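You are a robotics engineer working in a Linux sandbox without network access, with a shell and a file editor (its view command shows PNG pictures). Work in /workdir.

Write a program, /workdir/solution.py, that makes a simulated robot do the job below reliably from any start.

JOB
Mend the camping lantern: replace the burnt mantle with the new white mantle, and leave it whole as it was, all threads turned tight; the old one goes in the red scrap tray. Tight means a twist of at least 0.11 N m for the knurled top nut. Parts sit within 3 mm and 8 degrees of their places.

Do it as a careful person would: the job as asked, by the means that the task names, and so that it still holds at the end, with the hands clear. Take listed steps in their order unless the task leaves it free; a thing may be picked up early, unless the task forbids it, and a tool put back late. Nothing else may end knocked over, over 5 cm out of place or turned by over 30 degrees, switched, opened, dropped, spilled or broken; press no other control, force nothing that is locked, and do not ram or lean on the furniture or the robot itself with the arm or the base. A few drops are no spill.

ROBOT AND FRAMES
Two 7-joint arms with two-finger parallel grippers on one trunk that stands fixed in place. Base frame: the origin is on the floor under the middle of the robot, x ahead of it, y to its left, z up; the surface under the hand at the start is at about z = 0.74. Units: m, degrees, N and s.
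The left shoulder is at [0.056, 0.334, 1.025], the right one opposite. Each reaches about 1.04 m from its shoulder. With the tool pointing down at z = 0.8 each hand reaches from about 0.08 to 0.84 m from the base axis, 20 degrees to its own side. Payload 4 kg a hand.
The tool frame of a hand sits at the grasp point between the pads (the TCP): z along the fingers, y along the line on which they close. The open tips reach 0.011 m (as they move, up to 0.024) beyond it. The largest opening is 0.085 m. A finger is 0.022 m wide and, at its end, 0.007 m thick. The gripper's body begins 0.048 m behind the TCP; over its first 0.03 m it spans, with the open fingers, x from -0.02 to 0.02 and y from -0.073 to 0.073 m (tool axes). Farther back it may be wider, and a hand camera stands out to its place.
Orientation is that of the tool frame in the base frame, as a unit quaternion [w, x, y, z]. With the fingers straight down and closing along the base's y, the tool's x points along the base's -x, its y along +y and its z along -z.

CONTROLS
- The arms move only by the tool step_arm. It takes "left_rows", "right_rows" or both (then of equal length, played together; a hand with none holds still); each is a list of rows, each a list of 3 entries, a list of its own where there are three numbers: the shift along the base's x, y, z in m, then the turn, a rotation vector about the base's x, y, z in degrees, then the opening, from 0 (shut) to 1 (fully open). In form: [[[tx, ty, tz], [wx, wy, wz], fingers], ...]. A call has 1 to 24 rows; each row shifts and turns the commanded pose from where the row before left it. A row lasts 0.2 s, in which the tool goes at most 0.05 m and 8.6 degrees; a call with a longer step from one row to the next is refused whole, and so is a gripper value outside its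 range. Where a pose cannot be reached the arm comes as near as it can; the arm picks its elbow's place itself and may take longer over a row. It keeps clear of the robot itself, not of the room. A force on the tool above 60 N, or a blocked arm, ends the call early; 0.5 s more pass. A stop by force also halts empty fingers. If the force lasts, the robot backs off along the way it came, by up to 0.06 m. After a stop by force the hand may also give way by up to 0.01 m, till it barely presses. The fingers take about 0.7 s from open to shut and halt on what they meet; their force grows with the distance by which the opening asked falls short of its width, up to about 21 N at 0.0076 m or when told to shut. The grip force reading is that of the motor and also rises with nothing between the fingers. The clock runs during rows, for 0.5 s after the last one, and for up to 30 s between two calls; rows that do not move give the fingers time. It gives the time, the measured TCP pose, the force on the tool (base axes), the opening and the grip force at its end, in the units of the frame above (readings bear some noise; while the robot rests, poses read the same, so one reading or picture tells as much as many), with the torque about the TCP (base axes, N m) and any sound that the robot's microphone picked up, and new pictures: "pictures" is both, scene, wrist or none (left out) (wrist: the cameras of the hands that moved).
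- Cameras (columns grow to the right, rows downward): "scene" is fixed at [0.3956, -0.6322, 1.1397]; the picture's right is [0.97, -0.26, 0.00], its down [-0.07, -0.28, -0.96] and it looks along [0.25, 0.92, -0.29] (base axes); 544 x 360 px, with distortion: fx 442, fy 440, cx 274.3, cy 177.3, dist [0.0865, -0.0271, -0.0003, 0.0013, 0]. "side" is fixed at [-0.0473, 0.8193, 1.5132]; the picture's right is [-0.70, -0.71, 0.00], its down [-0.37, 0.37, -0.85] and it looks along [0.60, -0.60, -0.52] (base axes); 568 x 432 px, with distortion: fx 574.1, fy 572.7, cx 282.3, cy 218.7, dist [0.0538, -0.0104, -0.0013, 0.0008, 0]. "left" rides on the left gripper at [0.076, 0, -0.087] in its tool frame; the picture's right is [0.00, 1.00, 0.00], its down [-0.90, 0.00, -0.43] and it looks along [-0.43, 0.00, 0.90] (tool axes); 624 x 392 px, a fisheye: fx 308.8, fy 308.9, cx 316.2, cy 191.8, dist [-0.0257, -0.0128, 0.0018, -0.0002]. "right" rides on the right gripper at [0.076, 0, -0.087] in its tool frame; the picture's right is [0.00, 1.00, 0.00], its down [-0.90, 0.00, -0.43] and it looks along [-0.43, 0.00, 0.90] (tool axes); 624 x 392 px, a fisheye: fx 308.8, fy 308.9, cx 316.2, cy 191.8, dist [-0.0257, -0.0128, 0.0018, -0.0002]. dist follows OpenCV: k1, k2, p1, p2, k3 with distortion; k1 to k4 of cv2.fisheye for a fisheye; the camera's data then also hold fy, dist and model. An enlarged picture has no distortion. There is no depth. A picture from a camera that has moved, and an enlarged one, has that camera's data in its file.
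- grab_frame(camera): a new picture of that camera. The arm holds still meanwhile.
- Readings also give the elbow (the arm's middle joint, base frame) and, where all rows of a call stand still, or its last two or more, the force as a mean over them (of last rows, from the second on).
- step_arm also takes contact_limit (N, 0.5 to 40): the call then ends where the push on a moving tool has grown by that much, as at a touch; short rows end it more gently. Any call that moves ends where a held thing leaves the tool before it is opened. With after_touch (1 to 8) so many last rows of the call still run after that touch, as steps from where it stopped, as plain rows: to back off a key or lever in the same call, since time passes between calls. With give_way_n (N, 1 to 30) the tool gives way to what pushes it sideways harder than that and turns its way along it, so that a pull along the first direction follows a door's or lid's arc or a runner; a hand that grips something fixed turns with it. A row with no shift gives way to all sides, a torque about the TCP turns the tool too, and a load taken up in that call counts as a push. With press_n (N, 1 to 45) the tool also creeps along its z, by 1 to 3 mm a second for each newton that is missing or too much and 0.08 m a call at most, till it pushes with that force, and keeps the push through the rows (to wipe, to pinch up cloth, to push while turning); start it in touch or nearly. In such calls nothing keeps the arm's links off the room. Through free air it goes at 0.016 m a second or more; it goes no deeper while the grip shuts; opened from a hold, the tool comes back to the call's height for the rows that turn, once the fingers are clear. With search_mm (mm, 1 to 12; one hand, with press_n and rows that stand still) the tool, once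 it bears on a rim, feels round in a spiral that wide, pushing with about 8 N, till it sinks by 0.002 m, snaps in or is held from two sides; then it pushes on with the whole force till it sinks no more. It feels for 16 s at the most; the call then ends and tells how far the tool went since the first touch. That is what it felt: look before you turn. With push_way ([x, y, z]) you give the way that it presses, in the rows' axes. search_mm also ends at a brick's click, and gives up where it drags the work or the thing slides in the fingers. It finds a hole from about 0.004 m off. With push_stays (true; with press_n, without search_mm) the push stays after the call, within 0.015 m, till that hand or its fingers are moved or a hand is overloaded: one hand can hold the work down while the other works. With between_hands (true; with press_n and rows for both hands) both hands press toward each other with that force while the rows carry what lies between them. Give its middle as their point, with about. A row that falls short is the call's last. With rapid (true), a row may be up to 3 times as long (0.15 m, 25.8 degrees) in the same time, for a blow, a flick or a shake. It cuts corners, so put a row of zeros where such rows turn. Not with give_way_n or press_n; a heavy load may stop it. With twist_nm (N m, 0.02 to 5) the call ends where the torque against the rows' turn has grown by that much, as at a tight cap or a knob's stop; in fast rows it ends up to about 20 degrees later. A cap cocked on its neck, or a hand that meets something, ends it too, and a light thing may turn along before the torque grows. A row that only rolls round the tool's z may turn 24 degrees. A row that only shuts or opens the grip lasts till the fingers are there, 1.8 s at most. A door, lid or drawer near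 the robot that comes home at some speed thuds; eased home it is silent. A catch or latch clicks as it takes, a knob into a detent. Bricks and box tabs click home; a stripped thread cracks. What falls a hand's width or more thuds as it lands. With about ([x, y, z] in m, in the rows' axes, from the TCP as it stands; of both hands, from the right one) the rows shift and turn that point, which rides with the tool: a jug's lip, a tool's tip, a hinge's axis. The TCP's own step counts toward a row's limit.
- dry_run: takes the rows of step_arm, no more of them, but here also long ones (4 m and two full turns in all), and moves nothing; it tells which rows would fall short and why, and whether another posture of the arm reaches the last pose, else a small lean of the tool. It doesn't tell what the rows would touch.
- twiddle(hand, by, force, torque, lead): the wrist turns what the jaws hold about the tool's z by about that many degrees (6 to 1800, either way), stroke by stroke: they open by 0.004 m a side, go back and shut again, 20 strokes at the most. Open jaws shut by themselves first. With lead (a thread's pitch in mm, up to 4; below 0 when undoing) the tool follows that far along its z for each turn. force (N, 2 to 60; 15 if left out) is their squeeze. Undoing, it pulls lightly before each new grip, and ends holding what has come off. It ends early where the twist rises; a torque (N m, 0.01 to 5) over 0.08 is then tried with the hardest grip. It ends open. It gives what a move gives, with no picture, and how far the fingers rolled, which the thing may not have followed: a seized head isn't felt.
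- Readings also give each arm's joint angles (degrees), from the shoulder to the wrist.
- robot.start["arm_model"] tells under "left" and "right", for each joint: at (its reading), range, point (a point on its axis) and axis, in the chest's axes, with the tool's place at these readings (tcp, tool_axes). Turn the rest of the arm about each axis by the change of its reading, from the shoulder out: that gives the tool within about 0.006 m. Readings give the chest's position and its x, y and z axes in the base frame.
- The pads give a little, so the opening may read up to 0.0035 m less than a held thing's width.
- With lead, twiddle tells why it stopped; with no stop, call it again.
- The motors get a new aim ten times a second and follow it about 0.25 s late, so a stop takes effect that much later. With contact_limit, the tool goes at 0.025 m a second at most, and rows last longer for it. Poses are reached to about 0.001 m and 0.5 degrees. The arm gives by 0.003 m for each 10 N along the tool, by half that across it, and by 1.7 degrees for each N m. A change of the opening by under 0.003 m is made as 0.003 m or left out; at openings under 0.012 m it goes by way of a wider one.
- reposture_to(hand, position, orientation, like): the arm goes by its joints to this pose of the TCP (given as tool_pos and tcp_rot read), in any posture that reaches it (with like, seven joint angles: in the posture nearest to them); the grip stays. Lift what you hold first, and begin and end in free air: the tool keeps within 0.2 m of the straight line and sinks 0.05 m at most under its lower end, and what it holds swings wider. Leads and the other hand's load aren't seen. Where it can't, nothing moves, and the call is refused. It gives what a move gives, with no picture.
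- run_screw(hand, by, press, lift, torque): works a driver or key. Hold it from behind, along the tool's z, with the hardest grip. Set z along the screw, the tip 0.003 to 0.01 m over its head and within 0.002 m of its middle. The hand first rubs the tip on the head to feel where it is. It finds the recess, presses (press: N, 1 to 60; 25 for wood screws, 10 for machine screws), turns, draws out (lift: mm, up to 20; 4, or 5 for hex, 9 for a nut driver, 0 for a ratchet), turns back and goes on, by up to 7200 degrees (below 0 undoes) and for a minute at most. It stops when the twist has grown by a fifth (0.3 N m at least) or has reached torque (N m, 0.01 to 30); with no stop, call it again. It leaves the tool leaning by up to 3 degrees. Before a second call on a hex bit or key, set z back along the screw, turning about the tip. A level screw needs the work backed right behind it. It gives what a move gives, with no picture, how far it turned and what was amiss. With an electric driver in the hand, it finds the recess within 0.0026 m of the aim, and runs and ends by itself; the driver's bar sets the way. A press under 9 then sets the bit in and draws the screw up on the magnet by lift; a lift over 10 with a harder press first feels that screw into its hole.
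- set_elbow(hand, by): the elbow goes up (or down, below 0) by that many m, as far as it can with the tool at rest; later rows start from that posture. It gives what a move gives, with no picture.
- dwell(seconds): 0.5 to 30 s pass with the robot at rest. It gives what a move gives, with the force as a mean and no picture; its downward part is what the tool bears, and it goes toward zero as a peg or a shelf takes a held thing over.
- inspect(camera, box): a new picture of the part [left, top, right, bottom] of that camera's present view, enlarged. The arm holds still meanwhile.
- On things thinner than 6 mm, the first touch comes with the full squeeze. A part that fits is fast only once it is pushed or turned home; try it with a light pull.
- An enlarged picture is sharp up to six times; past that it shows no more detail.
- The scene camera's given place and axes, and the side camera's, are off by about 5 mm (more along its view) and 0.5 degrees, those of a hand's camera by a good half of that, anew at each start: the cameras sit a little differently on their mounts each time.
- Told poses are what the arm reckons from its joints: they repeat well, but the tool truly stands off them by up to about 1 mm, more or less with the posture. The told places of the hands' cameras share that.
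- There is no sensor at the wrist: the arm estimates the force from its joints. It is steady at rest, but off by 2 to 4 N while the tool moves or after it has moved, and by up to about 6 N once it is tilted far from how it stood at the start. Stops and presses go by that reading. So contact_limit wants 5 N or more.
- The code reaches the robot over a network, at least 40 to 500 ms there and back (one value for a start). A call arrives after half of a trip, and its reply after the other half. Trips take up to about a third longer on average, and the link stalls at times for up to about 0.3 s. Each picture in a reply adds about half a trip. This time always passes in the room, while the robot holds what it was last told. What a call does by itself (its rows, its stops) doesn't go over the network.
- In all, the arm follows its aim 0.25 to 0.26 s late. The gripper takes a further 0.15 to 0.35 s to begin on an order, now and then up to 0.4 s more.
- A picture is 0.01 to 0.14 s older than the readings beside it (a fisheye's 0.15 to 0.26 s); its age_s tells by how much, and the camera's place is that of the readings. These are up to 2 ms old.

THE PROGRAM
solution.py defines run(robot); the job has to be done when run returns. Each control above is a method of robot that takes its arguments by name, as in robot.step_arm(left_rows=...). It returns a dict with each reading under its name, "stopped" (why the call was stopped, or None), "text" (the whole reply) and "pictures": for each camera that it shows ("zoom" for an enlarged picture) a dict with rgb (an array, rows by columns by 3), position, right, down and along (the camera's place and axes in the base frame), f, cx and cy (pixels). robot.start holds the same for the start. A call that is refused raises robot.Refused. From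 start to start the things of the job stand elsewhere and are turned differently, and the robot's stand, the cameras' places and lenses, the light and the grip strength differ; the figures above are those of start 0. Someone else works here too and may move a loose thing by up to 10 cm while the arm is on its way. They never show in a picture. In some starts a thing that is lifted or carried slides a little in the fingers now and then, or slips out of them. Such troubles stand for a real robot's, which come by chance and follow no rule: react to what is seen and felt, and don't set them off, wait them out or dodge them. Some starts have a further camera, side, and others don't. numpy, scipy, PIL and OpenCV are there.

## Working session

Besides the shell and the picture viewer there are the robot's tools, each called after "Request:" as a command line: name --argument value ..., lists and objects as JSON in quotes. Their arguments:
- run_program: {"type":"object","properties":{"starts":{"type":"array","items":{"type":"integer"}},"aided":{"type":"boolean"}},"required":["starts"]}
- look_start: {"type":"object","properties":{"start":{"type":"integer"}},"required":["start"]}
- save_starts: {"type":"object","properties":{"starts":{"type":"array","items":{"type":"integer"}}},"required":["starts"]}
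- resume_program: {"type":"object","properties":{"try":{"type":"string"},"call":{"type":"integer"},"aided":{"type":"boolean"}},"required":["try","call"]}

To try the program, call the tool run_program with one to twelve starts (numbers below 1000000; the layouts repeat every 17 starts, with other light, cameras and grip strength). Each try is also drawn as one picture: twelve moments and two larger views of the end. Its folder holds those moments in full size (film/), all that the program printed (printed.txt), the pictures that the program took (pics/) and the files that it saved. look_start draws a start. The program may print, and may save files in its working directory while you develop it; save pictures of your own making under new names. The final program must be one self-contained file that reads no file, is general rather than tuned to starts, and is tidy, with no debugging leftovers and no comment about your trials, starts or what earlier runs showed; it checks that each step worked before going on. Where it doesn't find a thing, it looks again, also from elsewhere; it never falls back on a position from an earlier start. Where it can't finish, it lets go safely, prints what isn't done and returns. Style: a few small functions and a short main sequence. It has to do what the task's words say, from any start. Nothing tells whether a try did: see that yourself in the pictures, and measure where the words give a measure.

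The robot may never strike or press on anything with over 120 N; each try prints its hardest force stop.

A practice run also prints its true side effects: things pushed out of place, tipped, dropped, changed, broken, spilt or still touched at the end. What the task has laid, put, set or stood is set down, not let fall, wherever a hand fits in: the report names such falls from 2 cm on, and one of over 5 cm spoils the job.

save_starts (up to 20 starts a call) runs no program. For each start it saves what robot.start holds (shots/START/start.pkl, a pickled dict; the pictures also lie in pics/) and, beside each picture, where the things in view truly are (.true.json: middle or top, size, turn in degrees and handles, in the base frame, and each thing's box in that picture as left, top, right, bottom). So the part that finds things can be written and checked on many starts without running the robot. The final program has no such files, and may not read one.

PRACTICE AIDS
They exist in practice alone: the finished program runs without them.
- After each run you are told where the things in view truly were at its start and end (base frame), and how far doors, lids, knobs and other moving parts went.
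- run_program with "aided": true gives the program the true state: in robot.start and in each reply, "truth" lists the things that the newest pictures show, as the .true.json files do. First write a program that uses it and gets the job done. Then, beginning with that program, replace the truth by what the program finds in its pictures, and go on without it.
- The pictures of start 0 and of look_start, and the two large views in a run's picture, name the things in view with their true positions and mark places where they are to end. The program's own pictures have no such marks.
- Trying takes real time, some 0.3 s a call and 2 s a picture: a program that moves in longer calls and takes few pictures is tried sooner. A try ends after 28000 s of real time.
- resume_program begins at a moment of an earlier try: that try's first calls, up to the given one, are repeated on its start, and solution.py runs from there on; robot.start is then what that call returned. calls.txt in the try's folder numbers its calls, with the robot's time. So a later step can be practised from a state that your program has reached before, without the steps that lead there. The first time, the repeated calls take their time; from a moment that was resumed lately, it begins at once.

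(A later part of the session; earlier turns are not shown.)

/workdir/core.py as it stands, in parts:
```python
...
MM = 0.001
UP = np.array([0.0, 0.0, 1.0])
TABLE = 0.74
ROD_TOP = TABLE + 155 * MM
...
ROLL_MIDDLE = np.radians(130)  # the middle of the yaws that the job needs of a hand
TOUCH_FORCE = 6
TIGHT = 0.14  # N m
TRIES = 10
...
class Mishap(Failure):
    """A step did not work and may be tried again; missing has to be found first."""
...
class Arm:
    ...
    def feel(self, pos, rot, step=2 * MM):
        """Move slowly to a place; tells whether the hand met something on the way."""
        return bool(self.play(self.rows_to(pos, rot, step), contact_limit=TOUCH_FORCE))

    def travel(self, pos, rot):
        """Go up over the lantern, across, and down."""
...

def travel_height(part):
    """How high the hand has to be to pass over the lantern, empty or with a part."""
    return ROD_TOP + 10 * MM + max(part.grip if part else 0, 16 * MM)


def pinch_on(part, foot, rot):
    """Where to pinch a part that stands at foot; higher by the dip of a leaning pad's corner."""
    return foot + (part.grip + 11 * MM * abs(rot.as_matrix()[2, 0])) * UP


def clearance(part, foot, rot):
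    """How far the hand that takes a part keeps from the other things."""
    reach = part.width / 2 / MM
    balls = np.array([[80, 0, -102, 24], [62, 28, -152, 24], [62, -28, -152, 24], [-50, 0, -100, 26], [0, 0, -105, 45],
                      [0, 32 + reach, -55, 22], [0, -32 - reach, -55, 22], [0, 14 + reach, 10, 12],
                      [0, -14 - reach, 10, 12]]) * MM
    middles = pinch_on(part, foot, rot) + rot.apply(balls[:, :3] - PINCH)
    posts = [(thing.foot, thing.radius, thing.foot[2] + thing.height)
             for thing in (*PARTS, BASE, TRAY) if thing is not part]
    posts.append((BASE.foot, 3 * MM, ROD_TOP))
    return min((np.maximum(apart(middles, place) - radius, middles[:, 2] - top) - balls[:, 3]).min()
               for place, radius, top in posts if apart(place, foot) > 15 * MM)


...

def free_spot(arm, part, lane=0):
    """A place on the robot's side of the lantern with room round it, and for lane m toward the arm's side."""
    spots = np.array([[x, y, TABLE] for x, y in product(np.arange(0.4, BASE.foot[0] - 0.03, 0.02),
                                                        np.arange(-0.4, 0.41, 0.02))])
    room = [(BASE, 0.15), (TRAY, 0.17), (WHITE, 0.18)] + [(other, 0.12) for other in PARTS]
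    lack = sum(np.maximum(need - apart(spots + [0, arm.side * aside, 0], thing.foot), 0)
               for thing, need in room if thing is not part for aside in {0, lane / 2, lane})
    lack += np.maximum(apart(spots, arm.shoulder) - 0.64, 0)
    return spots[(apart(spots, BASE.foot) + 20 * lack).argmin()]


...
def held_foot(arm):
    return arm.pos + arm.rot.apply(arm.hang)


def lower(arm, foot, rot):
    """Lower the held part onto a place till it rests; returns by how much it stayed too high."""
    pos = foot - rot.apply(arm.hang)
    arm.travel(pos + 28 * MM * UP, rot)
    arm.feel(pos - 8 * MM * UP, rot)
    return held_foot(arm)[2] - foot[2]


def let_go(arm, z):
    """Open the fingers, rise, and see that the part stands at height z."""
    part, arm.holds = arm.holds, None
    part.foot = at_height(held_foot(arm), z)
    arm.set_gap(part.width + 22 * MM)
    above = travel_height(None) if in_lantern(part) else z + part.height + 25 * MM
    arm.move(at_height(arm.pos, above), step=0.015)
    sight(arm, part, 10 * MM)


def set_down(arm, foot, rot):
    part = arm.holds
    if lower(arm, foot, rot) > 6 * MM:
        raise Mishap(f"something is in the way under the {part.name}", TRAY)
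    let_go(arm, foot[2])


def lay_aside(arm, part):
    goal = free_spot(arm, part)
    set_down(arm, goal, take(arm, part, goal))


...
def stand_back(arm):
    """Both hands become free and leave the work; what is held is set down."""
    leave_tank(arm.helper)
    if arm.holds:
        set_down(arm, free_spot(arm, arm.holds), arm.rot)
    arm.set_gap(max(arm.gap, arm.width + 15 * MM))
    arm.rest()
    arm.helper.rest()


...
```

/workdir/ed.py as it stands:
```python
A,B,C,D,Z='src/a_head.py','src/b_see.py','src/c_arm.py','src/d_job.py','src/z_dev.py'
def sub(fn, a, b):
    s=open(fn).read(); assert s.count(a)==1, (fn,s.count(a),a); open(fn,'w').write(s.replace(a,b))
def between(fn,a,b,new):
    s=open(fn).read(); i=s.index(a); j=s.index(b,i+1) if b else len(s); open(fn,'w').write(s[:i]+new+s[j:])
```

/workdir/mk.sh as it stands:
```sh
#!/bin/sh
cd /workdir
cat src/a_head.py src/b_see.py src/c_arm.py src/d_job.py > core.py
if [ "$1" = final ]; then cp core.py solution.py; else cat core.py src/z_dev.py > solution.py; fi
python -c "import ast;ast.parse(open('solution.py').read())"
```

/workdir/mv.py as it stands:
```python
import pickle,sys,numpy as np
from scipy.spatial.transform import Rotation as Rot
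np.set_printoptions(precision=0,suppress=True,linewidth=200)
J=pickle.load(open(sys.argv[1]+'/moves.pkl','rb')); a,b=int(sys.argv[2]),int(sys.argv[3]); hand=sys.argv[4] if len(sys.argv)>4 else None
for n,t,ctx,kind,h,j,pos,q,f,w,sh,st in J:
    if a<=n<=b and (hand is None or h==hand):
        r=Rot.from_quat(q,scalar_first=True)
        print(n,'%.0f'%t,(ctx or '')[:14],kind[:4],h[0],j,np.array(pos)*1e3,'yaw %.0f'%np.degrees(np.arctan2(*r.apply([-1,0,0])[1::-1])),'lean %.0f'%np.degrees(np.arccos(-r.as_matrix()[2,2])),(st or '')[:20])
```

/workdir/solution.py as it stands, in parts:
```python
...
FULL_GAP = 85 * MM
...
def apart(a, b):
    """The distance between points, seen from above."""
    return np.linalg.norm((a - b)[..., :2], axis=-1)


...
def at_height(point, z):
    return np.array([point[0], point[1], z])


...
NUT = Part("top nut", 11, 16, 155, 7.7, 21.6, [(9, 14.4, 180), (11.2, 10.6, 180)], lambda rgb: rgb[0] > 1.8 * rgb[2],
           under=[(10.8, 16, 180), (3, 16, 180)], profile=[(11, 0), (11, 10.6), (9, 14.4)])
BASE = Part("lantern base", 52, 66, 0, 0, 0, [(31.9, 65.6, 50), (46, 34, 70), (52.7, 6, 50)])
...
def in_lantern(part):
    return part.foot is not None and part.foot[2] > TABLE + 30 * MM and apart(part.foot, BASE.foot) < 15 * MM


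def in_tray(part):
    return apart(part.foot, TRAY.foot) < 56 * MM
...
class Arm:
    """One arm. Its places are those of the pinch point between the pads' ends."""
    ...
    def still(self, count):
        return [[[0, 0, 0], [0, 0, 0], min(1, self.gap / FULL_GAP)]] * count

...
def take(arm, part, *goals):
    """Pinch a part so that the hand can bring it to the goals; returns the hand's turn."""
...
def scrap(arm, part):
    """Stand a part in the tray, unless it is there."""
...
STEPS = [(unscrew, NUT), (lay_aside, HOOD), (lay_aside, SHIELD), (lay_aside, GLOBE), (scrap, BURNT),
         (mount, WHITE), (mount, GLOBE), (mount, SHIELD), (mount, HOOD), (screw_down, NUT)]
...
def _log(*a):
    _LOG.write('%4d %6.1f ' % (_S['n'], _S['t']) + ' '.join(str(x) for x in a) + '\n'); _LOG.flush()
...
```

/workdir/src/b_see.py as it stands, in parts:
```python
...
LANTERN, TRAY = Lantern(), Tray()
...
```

```bash
cd /workdir && awk '$1>=85 && $1<=125' runs/017_start46/log.txt | cut -c1-220; python mv.py runs/017_start46 100 125 left | cut -c1-200
```

```text
  86  275.3   spot top nut span 7 sc 0.58 [661.6 113.7 890.7] d [-0.   1.7] err [-0.4  1.7] T(662 112 893.0 t0 y41) 
  86  275.3   nut [661.7 112.2 893. ] T(662 112 893.0 t0 y41)
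  88  320.6 TWIDDLE {'hand': 'left', 'by': -900, 'lead': np.int64(-1), 'force': 30} [661.7 112.5 925.3] [1.3, -0.2, -1.9] ['fingers rolled: -600.0', 'strokes: 4', 'stopped: it has come off its thread and is still held'] 
  89  322.1 leave_tank 
  96  336.4 set_down 
 102  355.5   stop left [539.9 199.8 765.7] [0.5, 0.6, -0.5] stopped in row 17 (left hand): the force on the to 
 102  355.5 let_go 
 105  358.8   spot top nut span 10 sc 0.63 [540.1 199.6 740. ] d [ 0.2 -0.1] err [0.1 0.6] T(540 199 740.0 t0 y-42) 
 105  358.8 take hood
 105  358.8   turn yaw 15
 109  365.6   spot hood span 20 sc 0.89 [661.7 112.1 864. ] d [0.3 0.1] err [-0.3  0.1] T(662 112 864.0 t0 y-61) 
 110  365.6   spot lantern base span 5 sc 0.74 [661.9 112.1 740. ] d [0.5 0.1] err [-0.1  0.1] T(662 112 740.0 t0 y-61) 
 113  370.1   spot hood span 4 sc 0.86 [661.5 112.4 864. ] d [-0.2  0.3] err [-0.5  0.4] T(662 112 864.0 t0 y-61) 
 116  374.4   note_hold [ 0.8  0.  20.3] w 30.8
 116  374.4 set_down 
 120  385.9   stop left [481.1  80.4 785.3] [0.8, 1.4, 0.3] stopped in row 13 (left hand): the force on the to 
 120  385.9 PRINT Trying again: something is in the way under the hood.
 120  385.9 leave_tank 
 120  385.9 set_down 
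 122  390.8   stop left [480.4  79.8 785.3] [0.4, 1.8, 0.0] stopped in row 14 (left hand): the force on the to 
 122  390.8 PRINT Trying again: something is in the way under the hood.
 122  390.8 leave_tank 
 122  390.8 set_down 
 124  395.6   stop left [481.2  80.  785.2] [1.6, 0.6, 0.6] stopped in row 13 (left hand): the force on the to 
 124  395.6 PRINT Trying again: something is in the way under the hood.
 124  395.6 leave_tank 
 124  395.6 set_down 
100 349 set_down  step l [-11.  38. -45.  84.  28.  69. 133.] [539. 200. 939.] yaw 9 lean 0 
101 351 set_down  step l [ -7.  49. -38.  94.  37.  50. 125.] [540. 200. 793.] yaw 10 lean 0 
102 356 set_down  step l [ -6.  52. -36.  95.  39.  46. 124.] [540. 200. 766.] yaw 9 lean 0 stopped in row 17 (l
103 357 let_go  step l [ -6.  52. -36.  95.  39.  46. 124.] [540. 200. 766.] yaw 9 lean 0 
104 359 let_go  step l [ -8.  49. -38.  94.  37.  50. 125.] [540. 200. 799.] yaw 9 lean 0 
106 361 choose_turn ho step l [ -8.  49. -38.  94.  37.  50. 125.] [540. 200. 799.] yaw 9 lean 0 
107 364 choose_turn ho step l [-11.  38. -46.  84.  28.  69. 133.] [539. 200. 939.] yaw 9 lean 0 
108 366 choose_turn ho step l [  8.  56. -39.  45.  32.  86. 131.] [662. 112. 938.] yaw 15 lean 0 
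111 368 choose_turn ho step l [  7.  56. -39.  45.  31.  86. 131.] [661. 112. 939.] yaw 15 lean 0 
112 370 choose_turn ho step l [  6.  57. -38.  50.  32.  81. 130.] [662. 113. 902.] yaw 15 lean 0 
114 372 choose_turn ho step l [  7.  57. -38.  50.  32.  81. 129.] [662. 113. 902.] yaw 15 lean 0 
115 374 choose_turn ho step l [  7.  57. -38.  50.  32.  81. 129.] [662. 113. 902.] yaw 15 lean 0 
117 377 set_down  step l [  8.  56. -38.  45.  31.  87. 131.] [662. 112. 944.] yaw 15 lean 0 
118 380 set_down  step l [  5.  36. -43.  85.  26.  69. 113.] [481.  81. 944.] yaw 15 lean 0 
119 382 set_down  step l [  9.  47. -36.  95.  34.  50. 106.] [481.  80. 806.] yaw 15 lean 0 
120 386 set_down  step l [ 10.  48. -35.  96.  36.  47. 105.] [481.  80. 785.] yaw 15 lean 0 stopped in row 13 (l
121 387 set_down  step l [  9.  47. -36.  95.  34.  50. 106.] [481.  81. 806.] yaw 15 lean 0 
122 391 set_down  step l [ 10.  48. -35.  96.  36.  47. 105.] [480.  80. 785.] yaw 15 lean 0 stopped in row 14 (l
123 392 set_down  step l [  8.  47. -36.  95.  34.  50. 106.] [481.  81. 806.] yaw 15 lean 0 
124 396 set_down  step l [  9.  49. -35.  96.  36.  47. 105.] [481.  80. 785.] yaw 15 lean 0 stopped in row 13 (l
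125 397 set_down  step l [  8.  47. -36.  95.  34.  50. 106.] [480.  81. 806.] yaw 15 lean 0 
```

View /workdir/runs/017_start46/film.png

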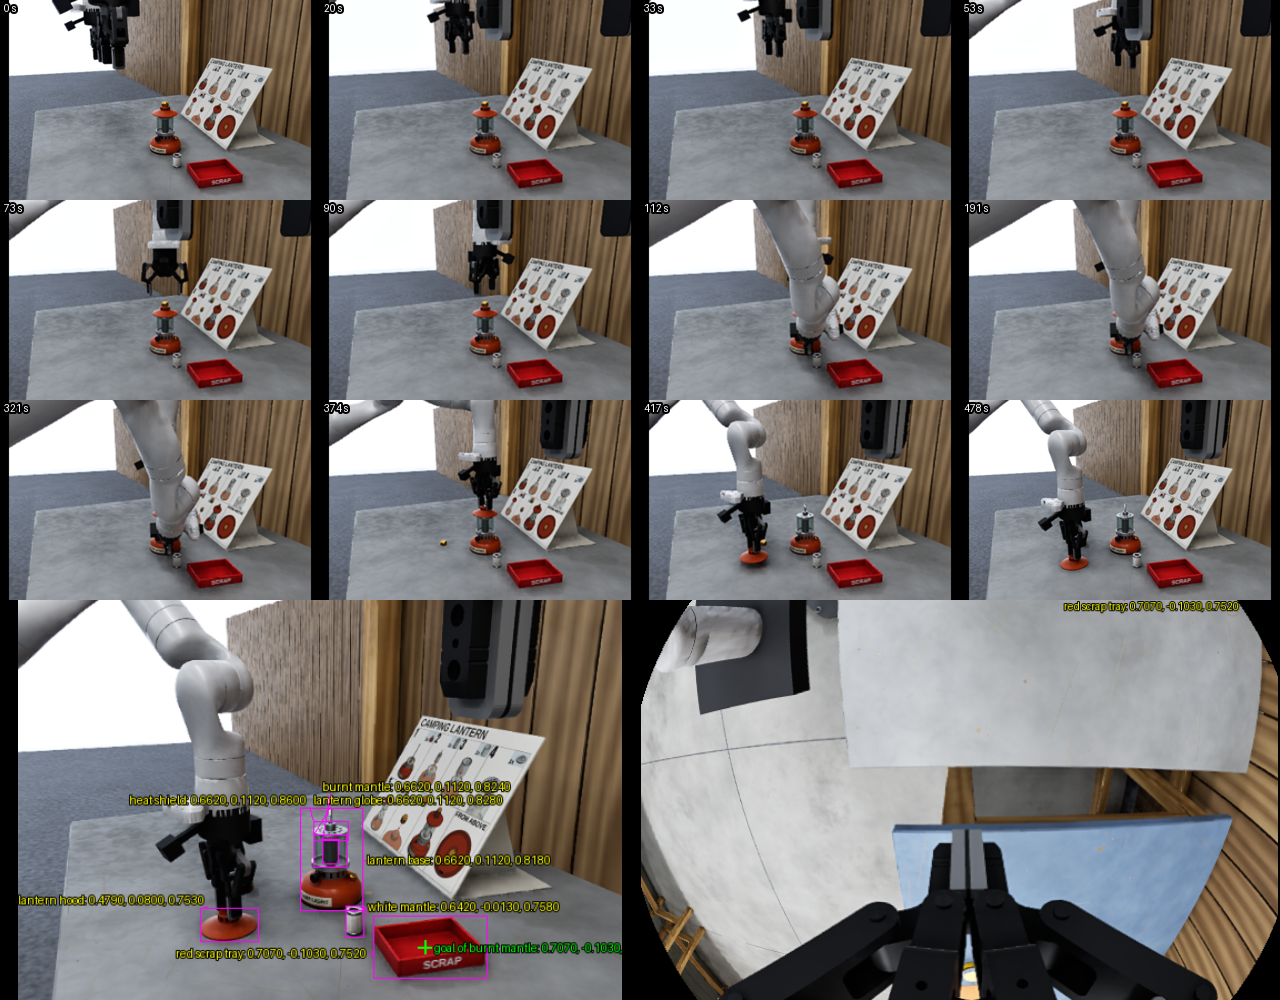

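```bash
cd /workdir; awk '$2>=455 && $2<=720' runs/017_start41/log.txt | grep -v "lantern base\|leave_tank\|find_lantern" | cut -c1-170; echo; awk '$2>=690 && $2<=880' runs/017_start49/log.txt | grep -v "lantern base\|leave_tank\|find_lantern" | cut -c1-170; grep -c joints runs/017*/log.txt
```

```text
 163  458.8   spot burnt mantle span 20 sc 0.69 [702.9 149.6 806. ] d [0.1 0.5] err [-0.1  1.6] T(703 148 806.0 t0 y-48) 
 167  464.5   spot burnt mantle span 4 sc 0.46 [703.1 149.9 806. ] d [0.2 0.3] err [0.1 1.9] T(703 148 806.0 t0 y-48) 
 169  466.7   note_hold [17.7  0.1 30.5] w 22.7
 169  466.7 set_down 
 171  472.3   stop left [ 681.9 -116.   950.2] [1.0, 1.0, -0.7] stopped in row 14 (left hand): the held thing left ['heard: thud, thud']
 171  472.3 PRINT Trying again: the burnt mantle slipped out of the fingers.
 176  483.6 find_again burnt mantle
 180  489.5   spot burnt mantle span 7 sc 0.23 None   T(464 -138 735.0 t90 y-151) 
 180  489.5 search burnt mantle
 183  494.2   spot burnt mantle span 110 sc 0.44 None   T(464 -138 735.0 t90 y-151) [1. 0. 0.]
 184  494.2   spot burnt mantle span 110 sc 0.36 None   T(464 -138 735.0 t90 y-151) [1. 0. 0.]
 186  494.2   spot burnt mantle span 110 sc 0.43 None   T(464 -138 735.0 t90 y-151) [1.  0.3 0. ]
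 188  494.2   spot burnt mantle span 110 sc 0.41 None   T(464 -138 735.0 t90 y-151) [1.  0.1 0. ]
 189  494.2   spot burnt mantle span 110 sc 0.88 [ 463.9 -136.8  740. ] d [-17. -65.] err [-0.1  1.2] T(464 -138 735.0 t90 y-151) [ 0.5 -0.9  0. ]
 191  537.3   spot burnt mantle span 10 sc 0.72 [ 463.9 -137.8  740. ] d [ 0. -1.] err [-0.1  0.2] T(464 -138 735.0 t90 y-151) [-0.5  0.9  0. ]
 191  537.3 shift_stray burnt mantle
 191  537.3   turn yaw 30
 191  537.3 pinch_stray burnt mantle
 199  559.0   joints left [-49.9  17.8 -47.7 110.6  15.2  58.1 175.2] [401.  400.2 952.9]
 201  565.6   stop left [401.3 399.3 768.7] [0.8, 0.1, 1.6] stopped in row 17 (left hand): the force on the to 
 203  569.4 search burnt mantle
 206  575.5   joints left [-79.8 -12.1 -49.5 108.4  -9.4  79.7 173. ] [ 299.6  400.2 1068.1]
 207  575.5   spot burnt mantle span 110 sc 0.85 [399. 399. 740.] d [-1. -1.] err [-3.  0.] T(402 399 735.0 t90 y-180) [-0. -1.  0.]
 209  582.0   spot burnt mantle span 10 sc 0.89 [401. 399. 740.] d [2. 0.] err [-1.  0.] T(402 399 735.0 t90 y-180) [0. 1. 0.]
 209  582.0 roll_stray burnt mantle
 209  582.0 pinch_stray burnt mantle
 219  613.1   stop left [400.8 411.5 770. ] [0.2, -0.7, 1.7] stopped in row 18 (left hand): the force on the to 
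 221  616.7 search burnt mantle
 225  623.8   spot burnt mantle span 110 sc 0.91 [399.4 396.3 740. ] d [-1.6 -2.7] err [-1.6  0.3] T(401 396 740.0 t0 y-67) [0. 0. 1.]
 227  625.8   spot burnt mantle span 10 sc 0.89 [399.9 396.3 740. ] d [ 0.5 -0. ] err [-1.1  0.3] T(401 396 740.0 t0 y-67) [0. 0. 1.]
 227  625.8 search scrap tray
 230  631.0   spot scrap tray span 110 sc 0.00 [ 691.  -120.1  740. ] d [ 54. -47.] err [ 1.  -0.1] T(690 -120 740.0 t0 y-90) 
 232  632.5   spot scrap tray span 10 sc 0.00 [ 691.  -119.1  740. ] d [0. 1.] err [1.  0.9] T(690 -120 740.0 t0 y-90) 
 232  632.5 take burnt mantle
 232  632.5   turn [ -60.  160. -180.]
 236  641.2   spot burnt mantle span 20 sc 0.81 [400.9 396.2 740. ] d [ 1.  -0.1] err [-0.1  0.2] T(401 396 740.0 t0 y-67) 
 239  644.6   spot burnt mantle span 4 sc 0.76 [400.9 396.  740. ] d [ 0.  -0.2] err [-0.1 -0. ] T(401 396 740.0 t0 y-67) 
 242  648.2   note_hold [-11.9  -0.   31.7] w 24.3
 242  648.2 set_down 
 246  661.3   stop left [ 688.8 -114.2  823.4] [-0.3, -0.3, -0.2] stopped in row 8 (left hand): the held thing left  
 246  661.3 PRINT Trying again: the burnt mantle slipped out of the fingers.
 252  673.9 find_again burnt mantle
 256  679.8   spot burnt mantle span 7 sc 0.20 None   T(702 -106 739.0 t90 y-53) 
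 256  679.8 search burnt mantle
 259  684.5   spot burnt mantle span 110 sc 0.89 [ 703.6 -105.1  740. ] d [ 65. -31.] err [1.6 0.9] T(702 -106 739.0 t90 y-53) [-0.8 -0.6  0. ]
 261  693.7   spot burnt mantle span 10 sc 0.91 [ 703.6 -104.1  740. ] d [0. 1.] err [1.6 1.9] T(702 -106 739.0 t90 y-53) [-0.8 -0.6  0. ]
 261  693.7 search scrap tray
 264  696.7   spot scrap tray span 110 sc 0.00 [ 691.7 -119.7  740. ] d [ 54. -46.] err [1.7 0.3] T(690 -120 740.0 t0 y-90) 
 266  698.1   spot scrap tray span 10 sc 0.00 [ 691.7 -119.7  740. ] d [0. 0.] err [1.7 0.3] T(690 -120 740.0 t0 y-90) 
 266  698.1 take white mantle
 266  698.1   turn yaw 15
 270  704.4   spot white mantle span 20 sc 0.79 [451.5   9.8 740. ] d [-0.8 -1.3] err [-0.5  0.8] T(452 9 740.0 t0 y-120) 
 273  707.9   spot white mantle span 4 sc 0.74 [451.5   9.9 740. ] d [0.  0.2] err [-0.5  0.9] T(452 9 740.0 t0 y-120) 
 275  710.1   note_hold [-0.5  0.1 30.1] w 24.8
 278  717.1   spot white mantle span 4 sc 0.61 [703.4 149.3 904. ] d [-0.3 -0.1] err [-0.6  1.3] T(704 148 904.0 t1 y-120) 
 278  717.1   check_hold [-0.2  0.1 30.1] w 24.8

 300  693.9   spot top nut span 20 sc 0.65 [521.4 199.7 740. ] d [ 0.2 -0.2] err [ 0.4 -0.3] T(521 200 740.0 t0 y78) 
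 303  697.9   spot top nut span 4 sc 0.59 [521.  199.5 740. ] d [-0.5 -0.2] err [-0.  -0.5] T(521 200 740.0 t0 y78) 
 305  700.3   note_hold [ 0.3 -0.   7.4] w 21.7
 306  703.2   stop left [521.4 199.9 930.7] [1.4, -0.4, -1.3] stopped in row 9 (left hand): the held thing left  ['heard: thud']
 306  703.2 PRINT Trying again: the top nut slipped out of the fingers.
 312  712.4 find_again top nut
 316  718.8   spot top nut span 7 sc 0.34 None   T(538 181 740.0 t180 y7) 
 316  718.8 search top nut
 319  723.7   spot top nut span 110 sc 0.80 [537.6 181.2 740. ] d [ 16.2 -18.8] err [-0.4  0.2] T(538 181 740.0 t180 y7) [-0. -0. -1.]
 321  726.5   spot top nut span 10 sc 0.76 [537.7 181.2 740. ] d [0.1 0. ] err [-0.3  0.2] T(538 181 740.0 t180 y7) [-0. -0. -1.]
 321  726.5 shift_stray top nut
 321  726.5   turn yaw 15
 321  726.5 pinch_stray top nut
 330  750.2   stop left [499.7 220.3 772.5] [-0.9, 0.3, 2.5] stopped in row 17 (left hand): the force on the to 
 332  754.0 search top nut
 336  760.2   spot top nut span 110 sc 0.83 [499.4 220.9 740. ] d [-0.6  0.9] err [-0.6  0.9] T(500 220 740.0 t180 y6) [-0. -0. -1.]
 338  762.9   spot top nut span 10 sc 0.69 [500.1 219.8 740. ] d [ 0.7 -1.1] err [ 0.1 -0.2] T(500 220 740.0 t180 y6) [-0. -0. -1.]
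 338  762.9 roll_stray top nut
 338  762.9 pinch_stray top nut
 348  792.4   stop left [500.3 232.9 791.4] [0.3, 0.9, 1.6] stopped in row 1 (left hand): the held thing left  
 348  792.4 PRINT Trying again: the top nut slipped out of the fingers.
 354  803.8 find_again top nut
 358  810.8   spot top nut span 7 sc 0.34 None   T(501 235 740.0 t0 y160) 
 358  810.8 search top nut
 361  815.9   spot top nut span 110 sc 0.59 [500.9 235.1 740. ] d [ 0.6 14.9] err [-0.1  0.1] T(501 235 740.0 t0 y160) [0. 0. 1.]
 363  818.5   spot top nut span 10 sc 0.44 [501.1 235.2 740. ] d [0.2 0.2] err [0.1 0.2] T(501 235 740.0 t0 y160) [0. 0. 1.]
 363  818.5 mount top nut
 363  818.5 take top nut
 363  818.5   turn yaw 15
 367  825.0   spot top nut span 20 sc 0.67 [502.1 235.5 740. ] d [1.  0.2] err [1.1 0.5] T(501 235 740.0 t0 y160) 
 370  828.9   spot top nut span 4 sc 0.58 [501.4 235.1 740. ] d [-0.7 -0.4] err [0.4 0.1] T(501 235 740.0 t0 y160) 
 372  831.4   note_hold [ 0.1 -0.1  7.6] w 21.7
 375  837.7   spot top nut span 4 sc 0.50 [582.2  60.3 913.2] d [-0.1  0. ] err [0.2 0.3] T(582 60 913.0 t0 y160) 
 375  837.7   check_hold [ 0.2 -0.1  7.6] w 21.7
 378  842.1   stop left [582.9  60.3 920.4] [0.9, -1.0, 1.8] stopped in row 5 (left hand): the force on the too 
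 378  842.1 let_go 
 381  845.5   spot top nut span 10 sc 0.64 [582.5  59.9 895. ] d [-0.3 -0.3] err [ 0.5 -0.1] T(582 60 895.0 t0 y161) 
 381  845.5 hold_tank 
 388  858.8   knob -112 true -112.0
 393  875.5   stop right [528.6  45.  794.9] [-1.5, 0.7, 3.7] stopped in row 8 (right hand): the force on the to 
runs/017_start34/log.txt:0
runs/017_start39/log.txt:11
runs/017_start41/log.txt:2
runs/017_start43/log.txt:0
runs/017_start44/log.txt:0
runs/017_start46/log.txt:0
runs/017_start48/log.txt:0
runs/017_start49/log.txt:0
runs/017_start50/log.txt:0
```

```bash
cd /workdir && cat > e1.py <<'EOF'
from ed import *
between(C, "def travel_height(part):", "def clearance(", '''def travel_height(part):
    """How high the hand has to be to pass over the lantern, empty or with a part."""
    return ROD_TOP + max(26 * MM, part.grip + MOST_SLIDE if part else 0)


def pinch_on(part, foot, rot):
    """Where to pinch a part that stands at foot; a low one higher by the dip of a leaning pad's corner."""
    dip = 11 * MM * abs(rot.as_matrix()[2, 0]) if part.height < 30 * MM else 0
    return foot + (part.grip + dip) * UP


''')
sub(A, "TOUCH_FORCE = 6\n", "MOST_SLIDE = 14 * MM  # how far a part can slide in the fingers and still be held\nTOUCH_FORCE = 6\n")
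sub(C, "for thing, need in room if thing is not part for aside", "for thing, need in room if thing is not leaving for aside")
sub(C, "def free_spot(arm, part, lane=0):", "def free_spot(arm, leaving=None, lane=0):")
between(D, "def lower(arm, foot, rot):", "def let_go(", '''def lower(arm, foot, rot):
    """Lower the held part onto a place till it rests."""
    pos = foot - rot.apply(arm.hang)
    arm.travel(pos + 28 * MM * UP, rot)
    arm.feel(pos - 8 * MM * UP, rot)


''')
between(D, "def set_down(arm, foot, rot):", "def lay_aside(", '''def set_down(arm, foot, rot):
    lower(arm, foot, rot)
    if held_foot(arm)[2] > foot[2] + MOST_SLIDE:
        arm.holds.foot = foot
        raise Mishap(f"something is in the way under the {arm.holds.name}", TRAY)
    let_go(arm, foot[2])


''')
sub(D, '''        set_down(arm, free_spot(arm, arm.holds), arm.rot)
''', '''        lower(arm, free_spot(arm), arm.rot)
        let_go(arm, TABLE)
''')
EOF
python e1.py && ./mk.sh; grep -B1 -A1 joints runs/017_start39/log.txt | cut -c1-200 | head -40; grep -h "turn " runs/017_start4[14]/log.txt runs/016_start35/log.txt | awk '{$1="";$2="";print}' | tr '\n' ';'
```

```text
  86  122.8   nut [566.8 235.3 888. ] T(567 235 889.0 t0 y-174)
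  88  193.7   joints left [  40.    41.9   53.2   84.5  -34.8   71.1 -172.4] [566.3 235.4 919. ]
  88  193.7 TWIDDLE {'hand': 'left', 'by': -900, 'lead': np.int64(-1), 'force': 30} [566.3 235.4 919. ] [0.8, -0.8, 0.8] ['fingers rolled: -821.0', 'strokes: 6'] T(567 235 891.0 t0 y-71) T(567 235 740
  89  194.9   joints left [  40.    42.    53.2   84.6  -34.8   71.  -172.4] [566.5 235.4 918.5]
  92  201.6   spot top nut span 7 sc 0.59 [565.4 235.7 888. ] d [-1.4  0.4] err [-1.6  0.7] T(567 235 891.0 t0 y-71) 
--
  94  204.8   nut [567.  235.5 890.6] T(567 235 891.0 t0 y-71)
  96  268.6   joints left [  40.7   41.5   53.9   85.5  -35.1   70.  -171.5] [566.4 235.5 919.6]
  96  268.6 TWIDDLE {'hand': 'left', 'by': -900, 'lead': np.int64(-1), 'force': 30} [566.4 235.5 919.6] [-0.2, -1.1, 0.9] ['fingers rolled: -820.0', 'strokes: 5'] T(567 235 893.0 t0 y30) T(567 235 740
  97  270.2   joints left [  40.6   41.6   53.9   85.5  -35.1   70.  -171.5] [566.6 235.5 919.2]
 100  276.8   spot top nut span 7 sc 0.63 [565.8 235.7 890.6] d [-1.2  0.3] err [-1.2  0.7] T(567 235 893.0 t0 y30) 
--
 102  280.0   nut [567.1 235.6 893. ] T(567 235 893.0 t0 y30)
 104  308.8   joints left [  41.6   43.    57.    83.6  -36.6   73.3 -171.4] [568.2 235.6 925.5]
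 104  308.8 TWIDDLE {'hand': 'left', 'by': -900, 'lead': np.int64(-1), 'force': 30} [568.2 235.6 925.5] [-1.4, -0.7, -0.1] ['fingers rolled: -460.0', 'strokes: 3', 'stopped: it has come off its thread
 105  310.2   joints left [  41.7   42.4   57.4   82.7  -36.    74.6 -171.9] [567.9 235.3 935.6]
 105  310.2 leave_tank 
 111  322.5 set_down 
 112  323.5   joints left [  41.7   42.2   57.5   82.4  -35.8   75.  -172. ] [568.1 235.3 938.5]
 117  341.7   stop left [500.2 100.  765.9] [0.5, 0.4, 1.4] stopped in row 16 (left hand): the force on the to 
--
 316  646.4   nut [567.4 235.9 893.9] T(568 236 895.0 t0 y120)
 318  709.3   joints left [-17.3  44.2 -51.4  82.1  35.3  70.3 172.2] [567.  236.3 919. ]
 318  709.3 TWIDDLE {'hand': 'left', 'by': 900, 'lead': np.int64(1), 'force': 30, 'torque': 0.14} [567.  236.3 919. ] [0.3, -1.0, 1.0] ['fingers rolled: 840.0', 'strokes: 6'] T(568 236 892.0 t0 y-2) T
 319  710.7   joints left [-17.3  44.3 -51.3  82.1  35.4  70.2 172.2] [567.5 236.3 918.6]
 322  717.3   spot top nut span 7 sc 0.57 [568.7 235.6 893.9] d [ 1.3 -0.3] err [ 0.7 -0.4] T(568 236 892.0 t0 y-2) 
--
 324  720.5   nut [567.4 235.9 892. ] T(568 236 892.0 t0 y-2)
 326  785.2   joints left [-17.4  44.1 -51.4  82.9  35.9  69.5 171.8] [566.9 236.3 917.3]
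 326  785.2 TWIDDLE {'hand': 'left', 'by': 900, 'lead': np.int64(1), 'force': 30, 'torque': 0.14} [566.9 236.3 917.3] [0.2, -1.2, 0.1] ['fingers rolled: 840.0', 'strokes: 6'] T(568 236 890.0 t0 y-122)
 327  786.4   joints left [-17.4  44.1 -51.4  82.7  35.9  69.6 171.9] [567.4 236.7 917.5]
 330  793.0   spot top nut span 7 sc 0.55 [568.8 236.1 892. ] d [1.4 0.1] err [0.8 0.1] T(568 236 890.0 t0 y-122) 
  turn yaw 15;  turn yaw 30;  turn yaw 30;  turn [ 15. 150. 0.];  turn yaw 30;  turn [ -60. 160. -180.];  turn yaw 15;  turn yaw 30;  turn yaw 30;  turn yaw 15;  turn yaw 30;  turn [ 15. 160. 0.];  turn yaw 30;  turn yaw 15;  turn yaw 30;  turn yaw 15;  turn yaw 15;  turn yaw 30;  turn yaw 15;  turn yaw 15;  turn yaw 30;  turn yaw 15;  turn yaw 15;  turn yaw 30;  turn yaw 30;  turn [ 15. 160. 0.];  turn yaw 15;  turn yaw 30;  turn yaw 30;  turn yaw 15;  turn yaw 15;  turn yaw 30;
```

```bash
cd /workdir && cat > e1.py <<'EOF'
from ed import *
between(D, "def lay_aside(arm, part):", "def scrap(", '''def lay_aside(arm, part):
    if in_lantern(part) or in_tray(part):
        goal = free_spot(arm, part)
        set_down(arm, goal, take(arm, part, goal))


''')
EOF
python e1.py; cat > src/e_slip.py <<'EOF'

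# ---- experiment: lose the held part at random moments, to exercise the recovery ----
_rng = np.random.default_rng(); _play0 = Arm.play; _S['drops'] = 0
def _play(self, rows, **options):
    moving = np.linalg.norm(np.sum([r[0] for r in rows], axis=0)) > 5 * MM
    if self.holds and moving and not options and _S['drops'] < 6 and 'stray' not in _S.get('ctx', '') and _S.get('last') is not self.holds:
        hit = np.flatnonzero(_rng.random(len(rows)) < 1 / 45)
        if len(hit):
            k = hit[0]; part, self.holds = self.holds, None
            self.gap = min(FULL_GAP, part.width + 14 * MM)
            tail = [[r[0], r[1], self.gap / FULL_GAP] for r in rows[k:k + 3]]
            _play0(self, rows[:k] + tail + self.still(2))
            _S['drops'] += 1; _S['last'] = part; _log('DROP', part.name, self.pos * 1e3, 'from axis %.0f' % (1e3 * apart(self.pos, BASE.foot)))
            part.foot = at_height(self.pos, TABLE)
            raise Mishap(f"(test) lost {part.name}", part)
    return _play0(self, rows, **options)
Arm.play = _play
STEPS[-1] = (mount, NUT)
EOF
./mk.sh && cat src/e_slip.py >> solution.py
```

```text
(no output)
```

Request:
run_program --starts '[46,40,45,36]' --aided true

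```text
start 46: the program ran to its end; ended at 2331 s after 993 calls; force stops 0; side effects: none; picture: runs/018_start46/film.png
truly, at the start (base frame, m): lantern base middle [0.661, 0.112, 0.818], turned -61.0 degrees; white mantle middle [0.642, -0.013, 0.758], turned 109.0 degrees; lantern globe middle [0.661, 0.112, 0.828], turned -61.0 degrees; heat shield middle [0.661, 0.112, 0.86], turned -61.0 degrees; lantern hood middle [0.661, 0.112, 0.876], turned -61.0 degrees; knurled top nut middle [0.661, 0.112, 0.897], turned -61.0 degrees; burnt mantle middle [0.661, 0.112, 0.824], turned -61.0 degrees; red scrap tray top [0.707, -0.103, 0.744], turned -9.0 degrees; red scrap tray middle [0.707, -0.103, 0.752], turned -9.0 degrees
truly, at the end (base frame, m): lantern base middle [0.662, 0.112, 0.818], turned -61.0 degrees; white mantle middle [0.642, -0.013, 0.758], turned 109.0 degrees; lantern globe middle [0.662, 0.112, 0.828], turned -61.0 degrees; heat shield middle [0.662, 0.112, 0.86], turned -61.0 degrees; lantern hood middle [0.614, 0.276, 0.752], turned 124.0 degrees; knurled top nut middle [0.575, 0.158, 0.748], turned 62.0 degrees; burnt mantle middle [0.662, 0.112, 0.824], turned -61.0 degrees; red scrap tray top [0.707, -0.103, 0.744], turned -9.0 degrees
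347 Trying again: (test) lost top nut.
388 Trying again: (test) lost hood.
477 Trying again: the hood slipped out of the fingers.
683 Trying again: the hood slipped out of the fingers.
840 Trying again: the fingers did not get the hood.
882 Trying again: the hood slipped out of the fingers.
1240 Trying again: the hood does not stand up.
1599 Trying again: the hood does not stand up.
1955 Trying again: the hood does not stand up.
2147 Trying again: the hood slipped out of the fingers.
2316 Trying again: the hood slipped out of the fingers.
2316 Stopped: too many tries went wrong. Not done: lay aside the hood, lay aside the heat shield, lay aside the globe, scrap the burnt mantle, mount the white mantle, mount the globe, mount the heat shield, mount the hood, f the top nut

start 40: the program ran to its end; ended at 1068 s after 477 calls; force stops 0; side effects: none; picture: runs/018_start40/film.png
truly, at the start (base frame, m): lantern base middle [0.565, 0.18, 0.818], turned -163.0 degrees; white mantle middle [0.602, 0.078, 0.758], turned 37.0 degrees; lantern globe middle [0.565, 0.18, 0.828], turned -163.0 degrees; heat shield middle [0.565, 0.18, 0.86], turned -163.0 degrees; lantern hood middle [0.565, 0.18, 0.876], turned -163.0 degrees; knurled top nut middle [0.565, 0.18, 0.897], turned -163.0 degrees; burnt mantle middle [0.565, 0.18, 0.824], turned -163.0 degrees; red scrap tray top [0.646, -0.035, 0.744], turned -30.0 degrees; red scrap tray middle [0.646, -0.035, 0.752], turned -30.0 degrees
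truly, at the end (base frame, m): lantern base middle [0.565, 0.18, 0.818], turned -163.0 degrees; white mantle middle [0.566, 0.181, 0.824], turned 37.0 degrees; lantern globe middle [0.565, 0.18, 0.828], turned -163.0 degrees; heat shield middle [0.566, 0.181, 0.86], turned -165.0 degrees; lantern hood middle [0.566, 0.181, 0.876], turned -174.0 degrees; knurled top nut middle [0.565, 0.18, 0.903], turned -163.0 degrees; burnt mantle middle [0.648, -0.035, 0.762], turned -163.0 degrees; red scrap tray top [0.646, -0.035, 0.744], turned -30.0 degrees
413 Trying again: (test) lost heat shield.
656 Trying again: (test) lost top nut.
919 Trying again: the left hand did not get there: out of reach.
1058 The lantern is mended.

start 45: the program ran to its end; ended at 1325 s after 695 calls; force stops 0; side effects: none; picture: runs/018_start45/film.png
truly, at the start (base frame, m): lantern base middle [0.649, 0.128, 0.818], turned -55.0 degrees; white mantle middle [0.448, -0.007, 0.758], turned -131.0 degrees; lantern globe middle [0.649, 0.128, 0.828], turned -55.0 degrees; heat shield middle [0.649, 0.128, 0.86], turned -55.0 degrees; lantern hood middle [0.649, 0.128, 0.876], turned -55.0 degrees; knurled top nut middle [0.649, 0.128, 0.897], turned -55.0 degrees; burnt mantle middle [0.649, 0.128, 0.824], turned -55.0 degrees; red scrap tray top [0.69, -0.12, 0.744], turned -90.0 degrees; red scrap tray middle [0.69, -0.12, 0.752], turned -90.0 degrees
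truly, at the end (base frame, m): lantern base middle [0.649, 0.128, 0.818], turned -55.0 degrees; white mantle middle [0.649, 0.129, 0.824], turned -155.0 degrees; lantern globe middle [0.65, 0.13, 0.828], turned -51.0 degrees; heat shield middle [0.649, 0.129, 0.86], turned -54.0 degrees; lantern hood middle [0.649, 0.128, 0.876], turned -7.0 degrees; knurled top nut middle [0.649, 0.129, 0.903], turned 158.0 degrees; burnt mantle middle [0.691, -0.121, 0.762], turned -52.0 degrees; red scrap tray top [0.69, -0.12, 0.744], turned -90.0 degrees
350 Trying again: (test) lost top nut.
390 Trying again: (test) lost hood.
505 Trying again: the fingers did not get the hood.
783 Trying again: (test) lost globe.
893 Trying again: (test) lost white mantle.
967 Trying again: (test) lost globe.
1074 Trying again: (test) lost hood.
1314 The lantern is mended.

start 36: the program ran to its end; ended at 781 s after 344 calls; force stops 0; side effects: none; picture: runs/018_start36/film.png
truly, at the start (base frame, m): lantern base middle [0.615, 0.065, 0.818], turned -103.0 degrees; white mantle middle [0.729, 0.08, 0.758], turned 66.0 degrees; lantern globe middle [0.615, 0.065, 0.828], turned -103.0 degrees; heat shield middle [0.615, 0.065, 0.86], turned -103.0 degrees; lantern hood middle [0.615, 0.065, 0.876], turned -103.0 degrees; knurled top nut middle [0.615, 0.065, 0.897], turned -103.0 degrees; burnt mantle middle [0.615, 0.065, 0.824], turned -103.0 degrees; red scrap tray top [0.775, -0.061, 0.744], turned -106.0 degrees
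truly, at the end (base frame, m): lantern base middle [0.615, 0.065, 0.818], turned -103.0 degrees; white mantle middle [0.615, 0.064, 0.824], turned 56.0 degrees; lantern globe middle [0.615, 0.064, 0.828], turned -104.0 degrees; heat shield middle [0.614, 0.064, 0.86], turned -98.0 degrees; lantern hood middle [0.616, 0.065, 0.876], turned -103.0 degrees; knurled top nut middle [0.615, 0.065, 0.903], turned 34.0 degrees; burnt mantle middle [0.778, -0.06, 0.762], turned -104.0 degrees; red scrap tray top [0.775, -0.061, 0.744], turned -106.0 degrees
452 Trying again: (test) lost globe.
567 Trying again: (test) lost white mantle.
697 Trying again: (test) lost heat shield.
770 The lantern is mended.
```

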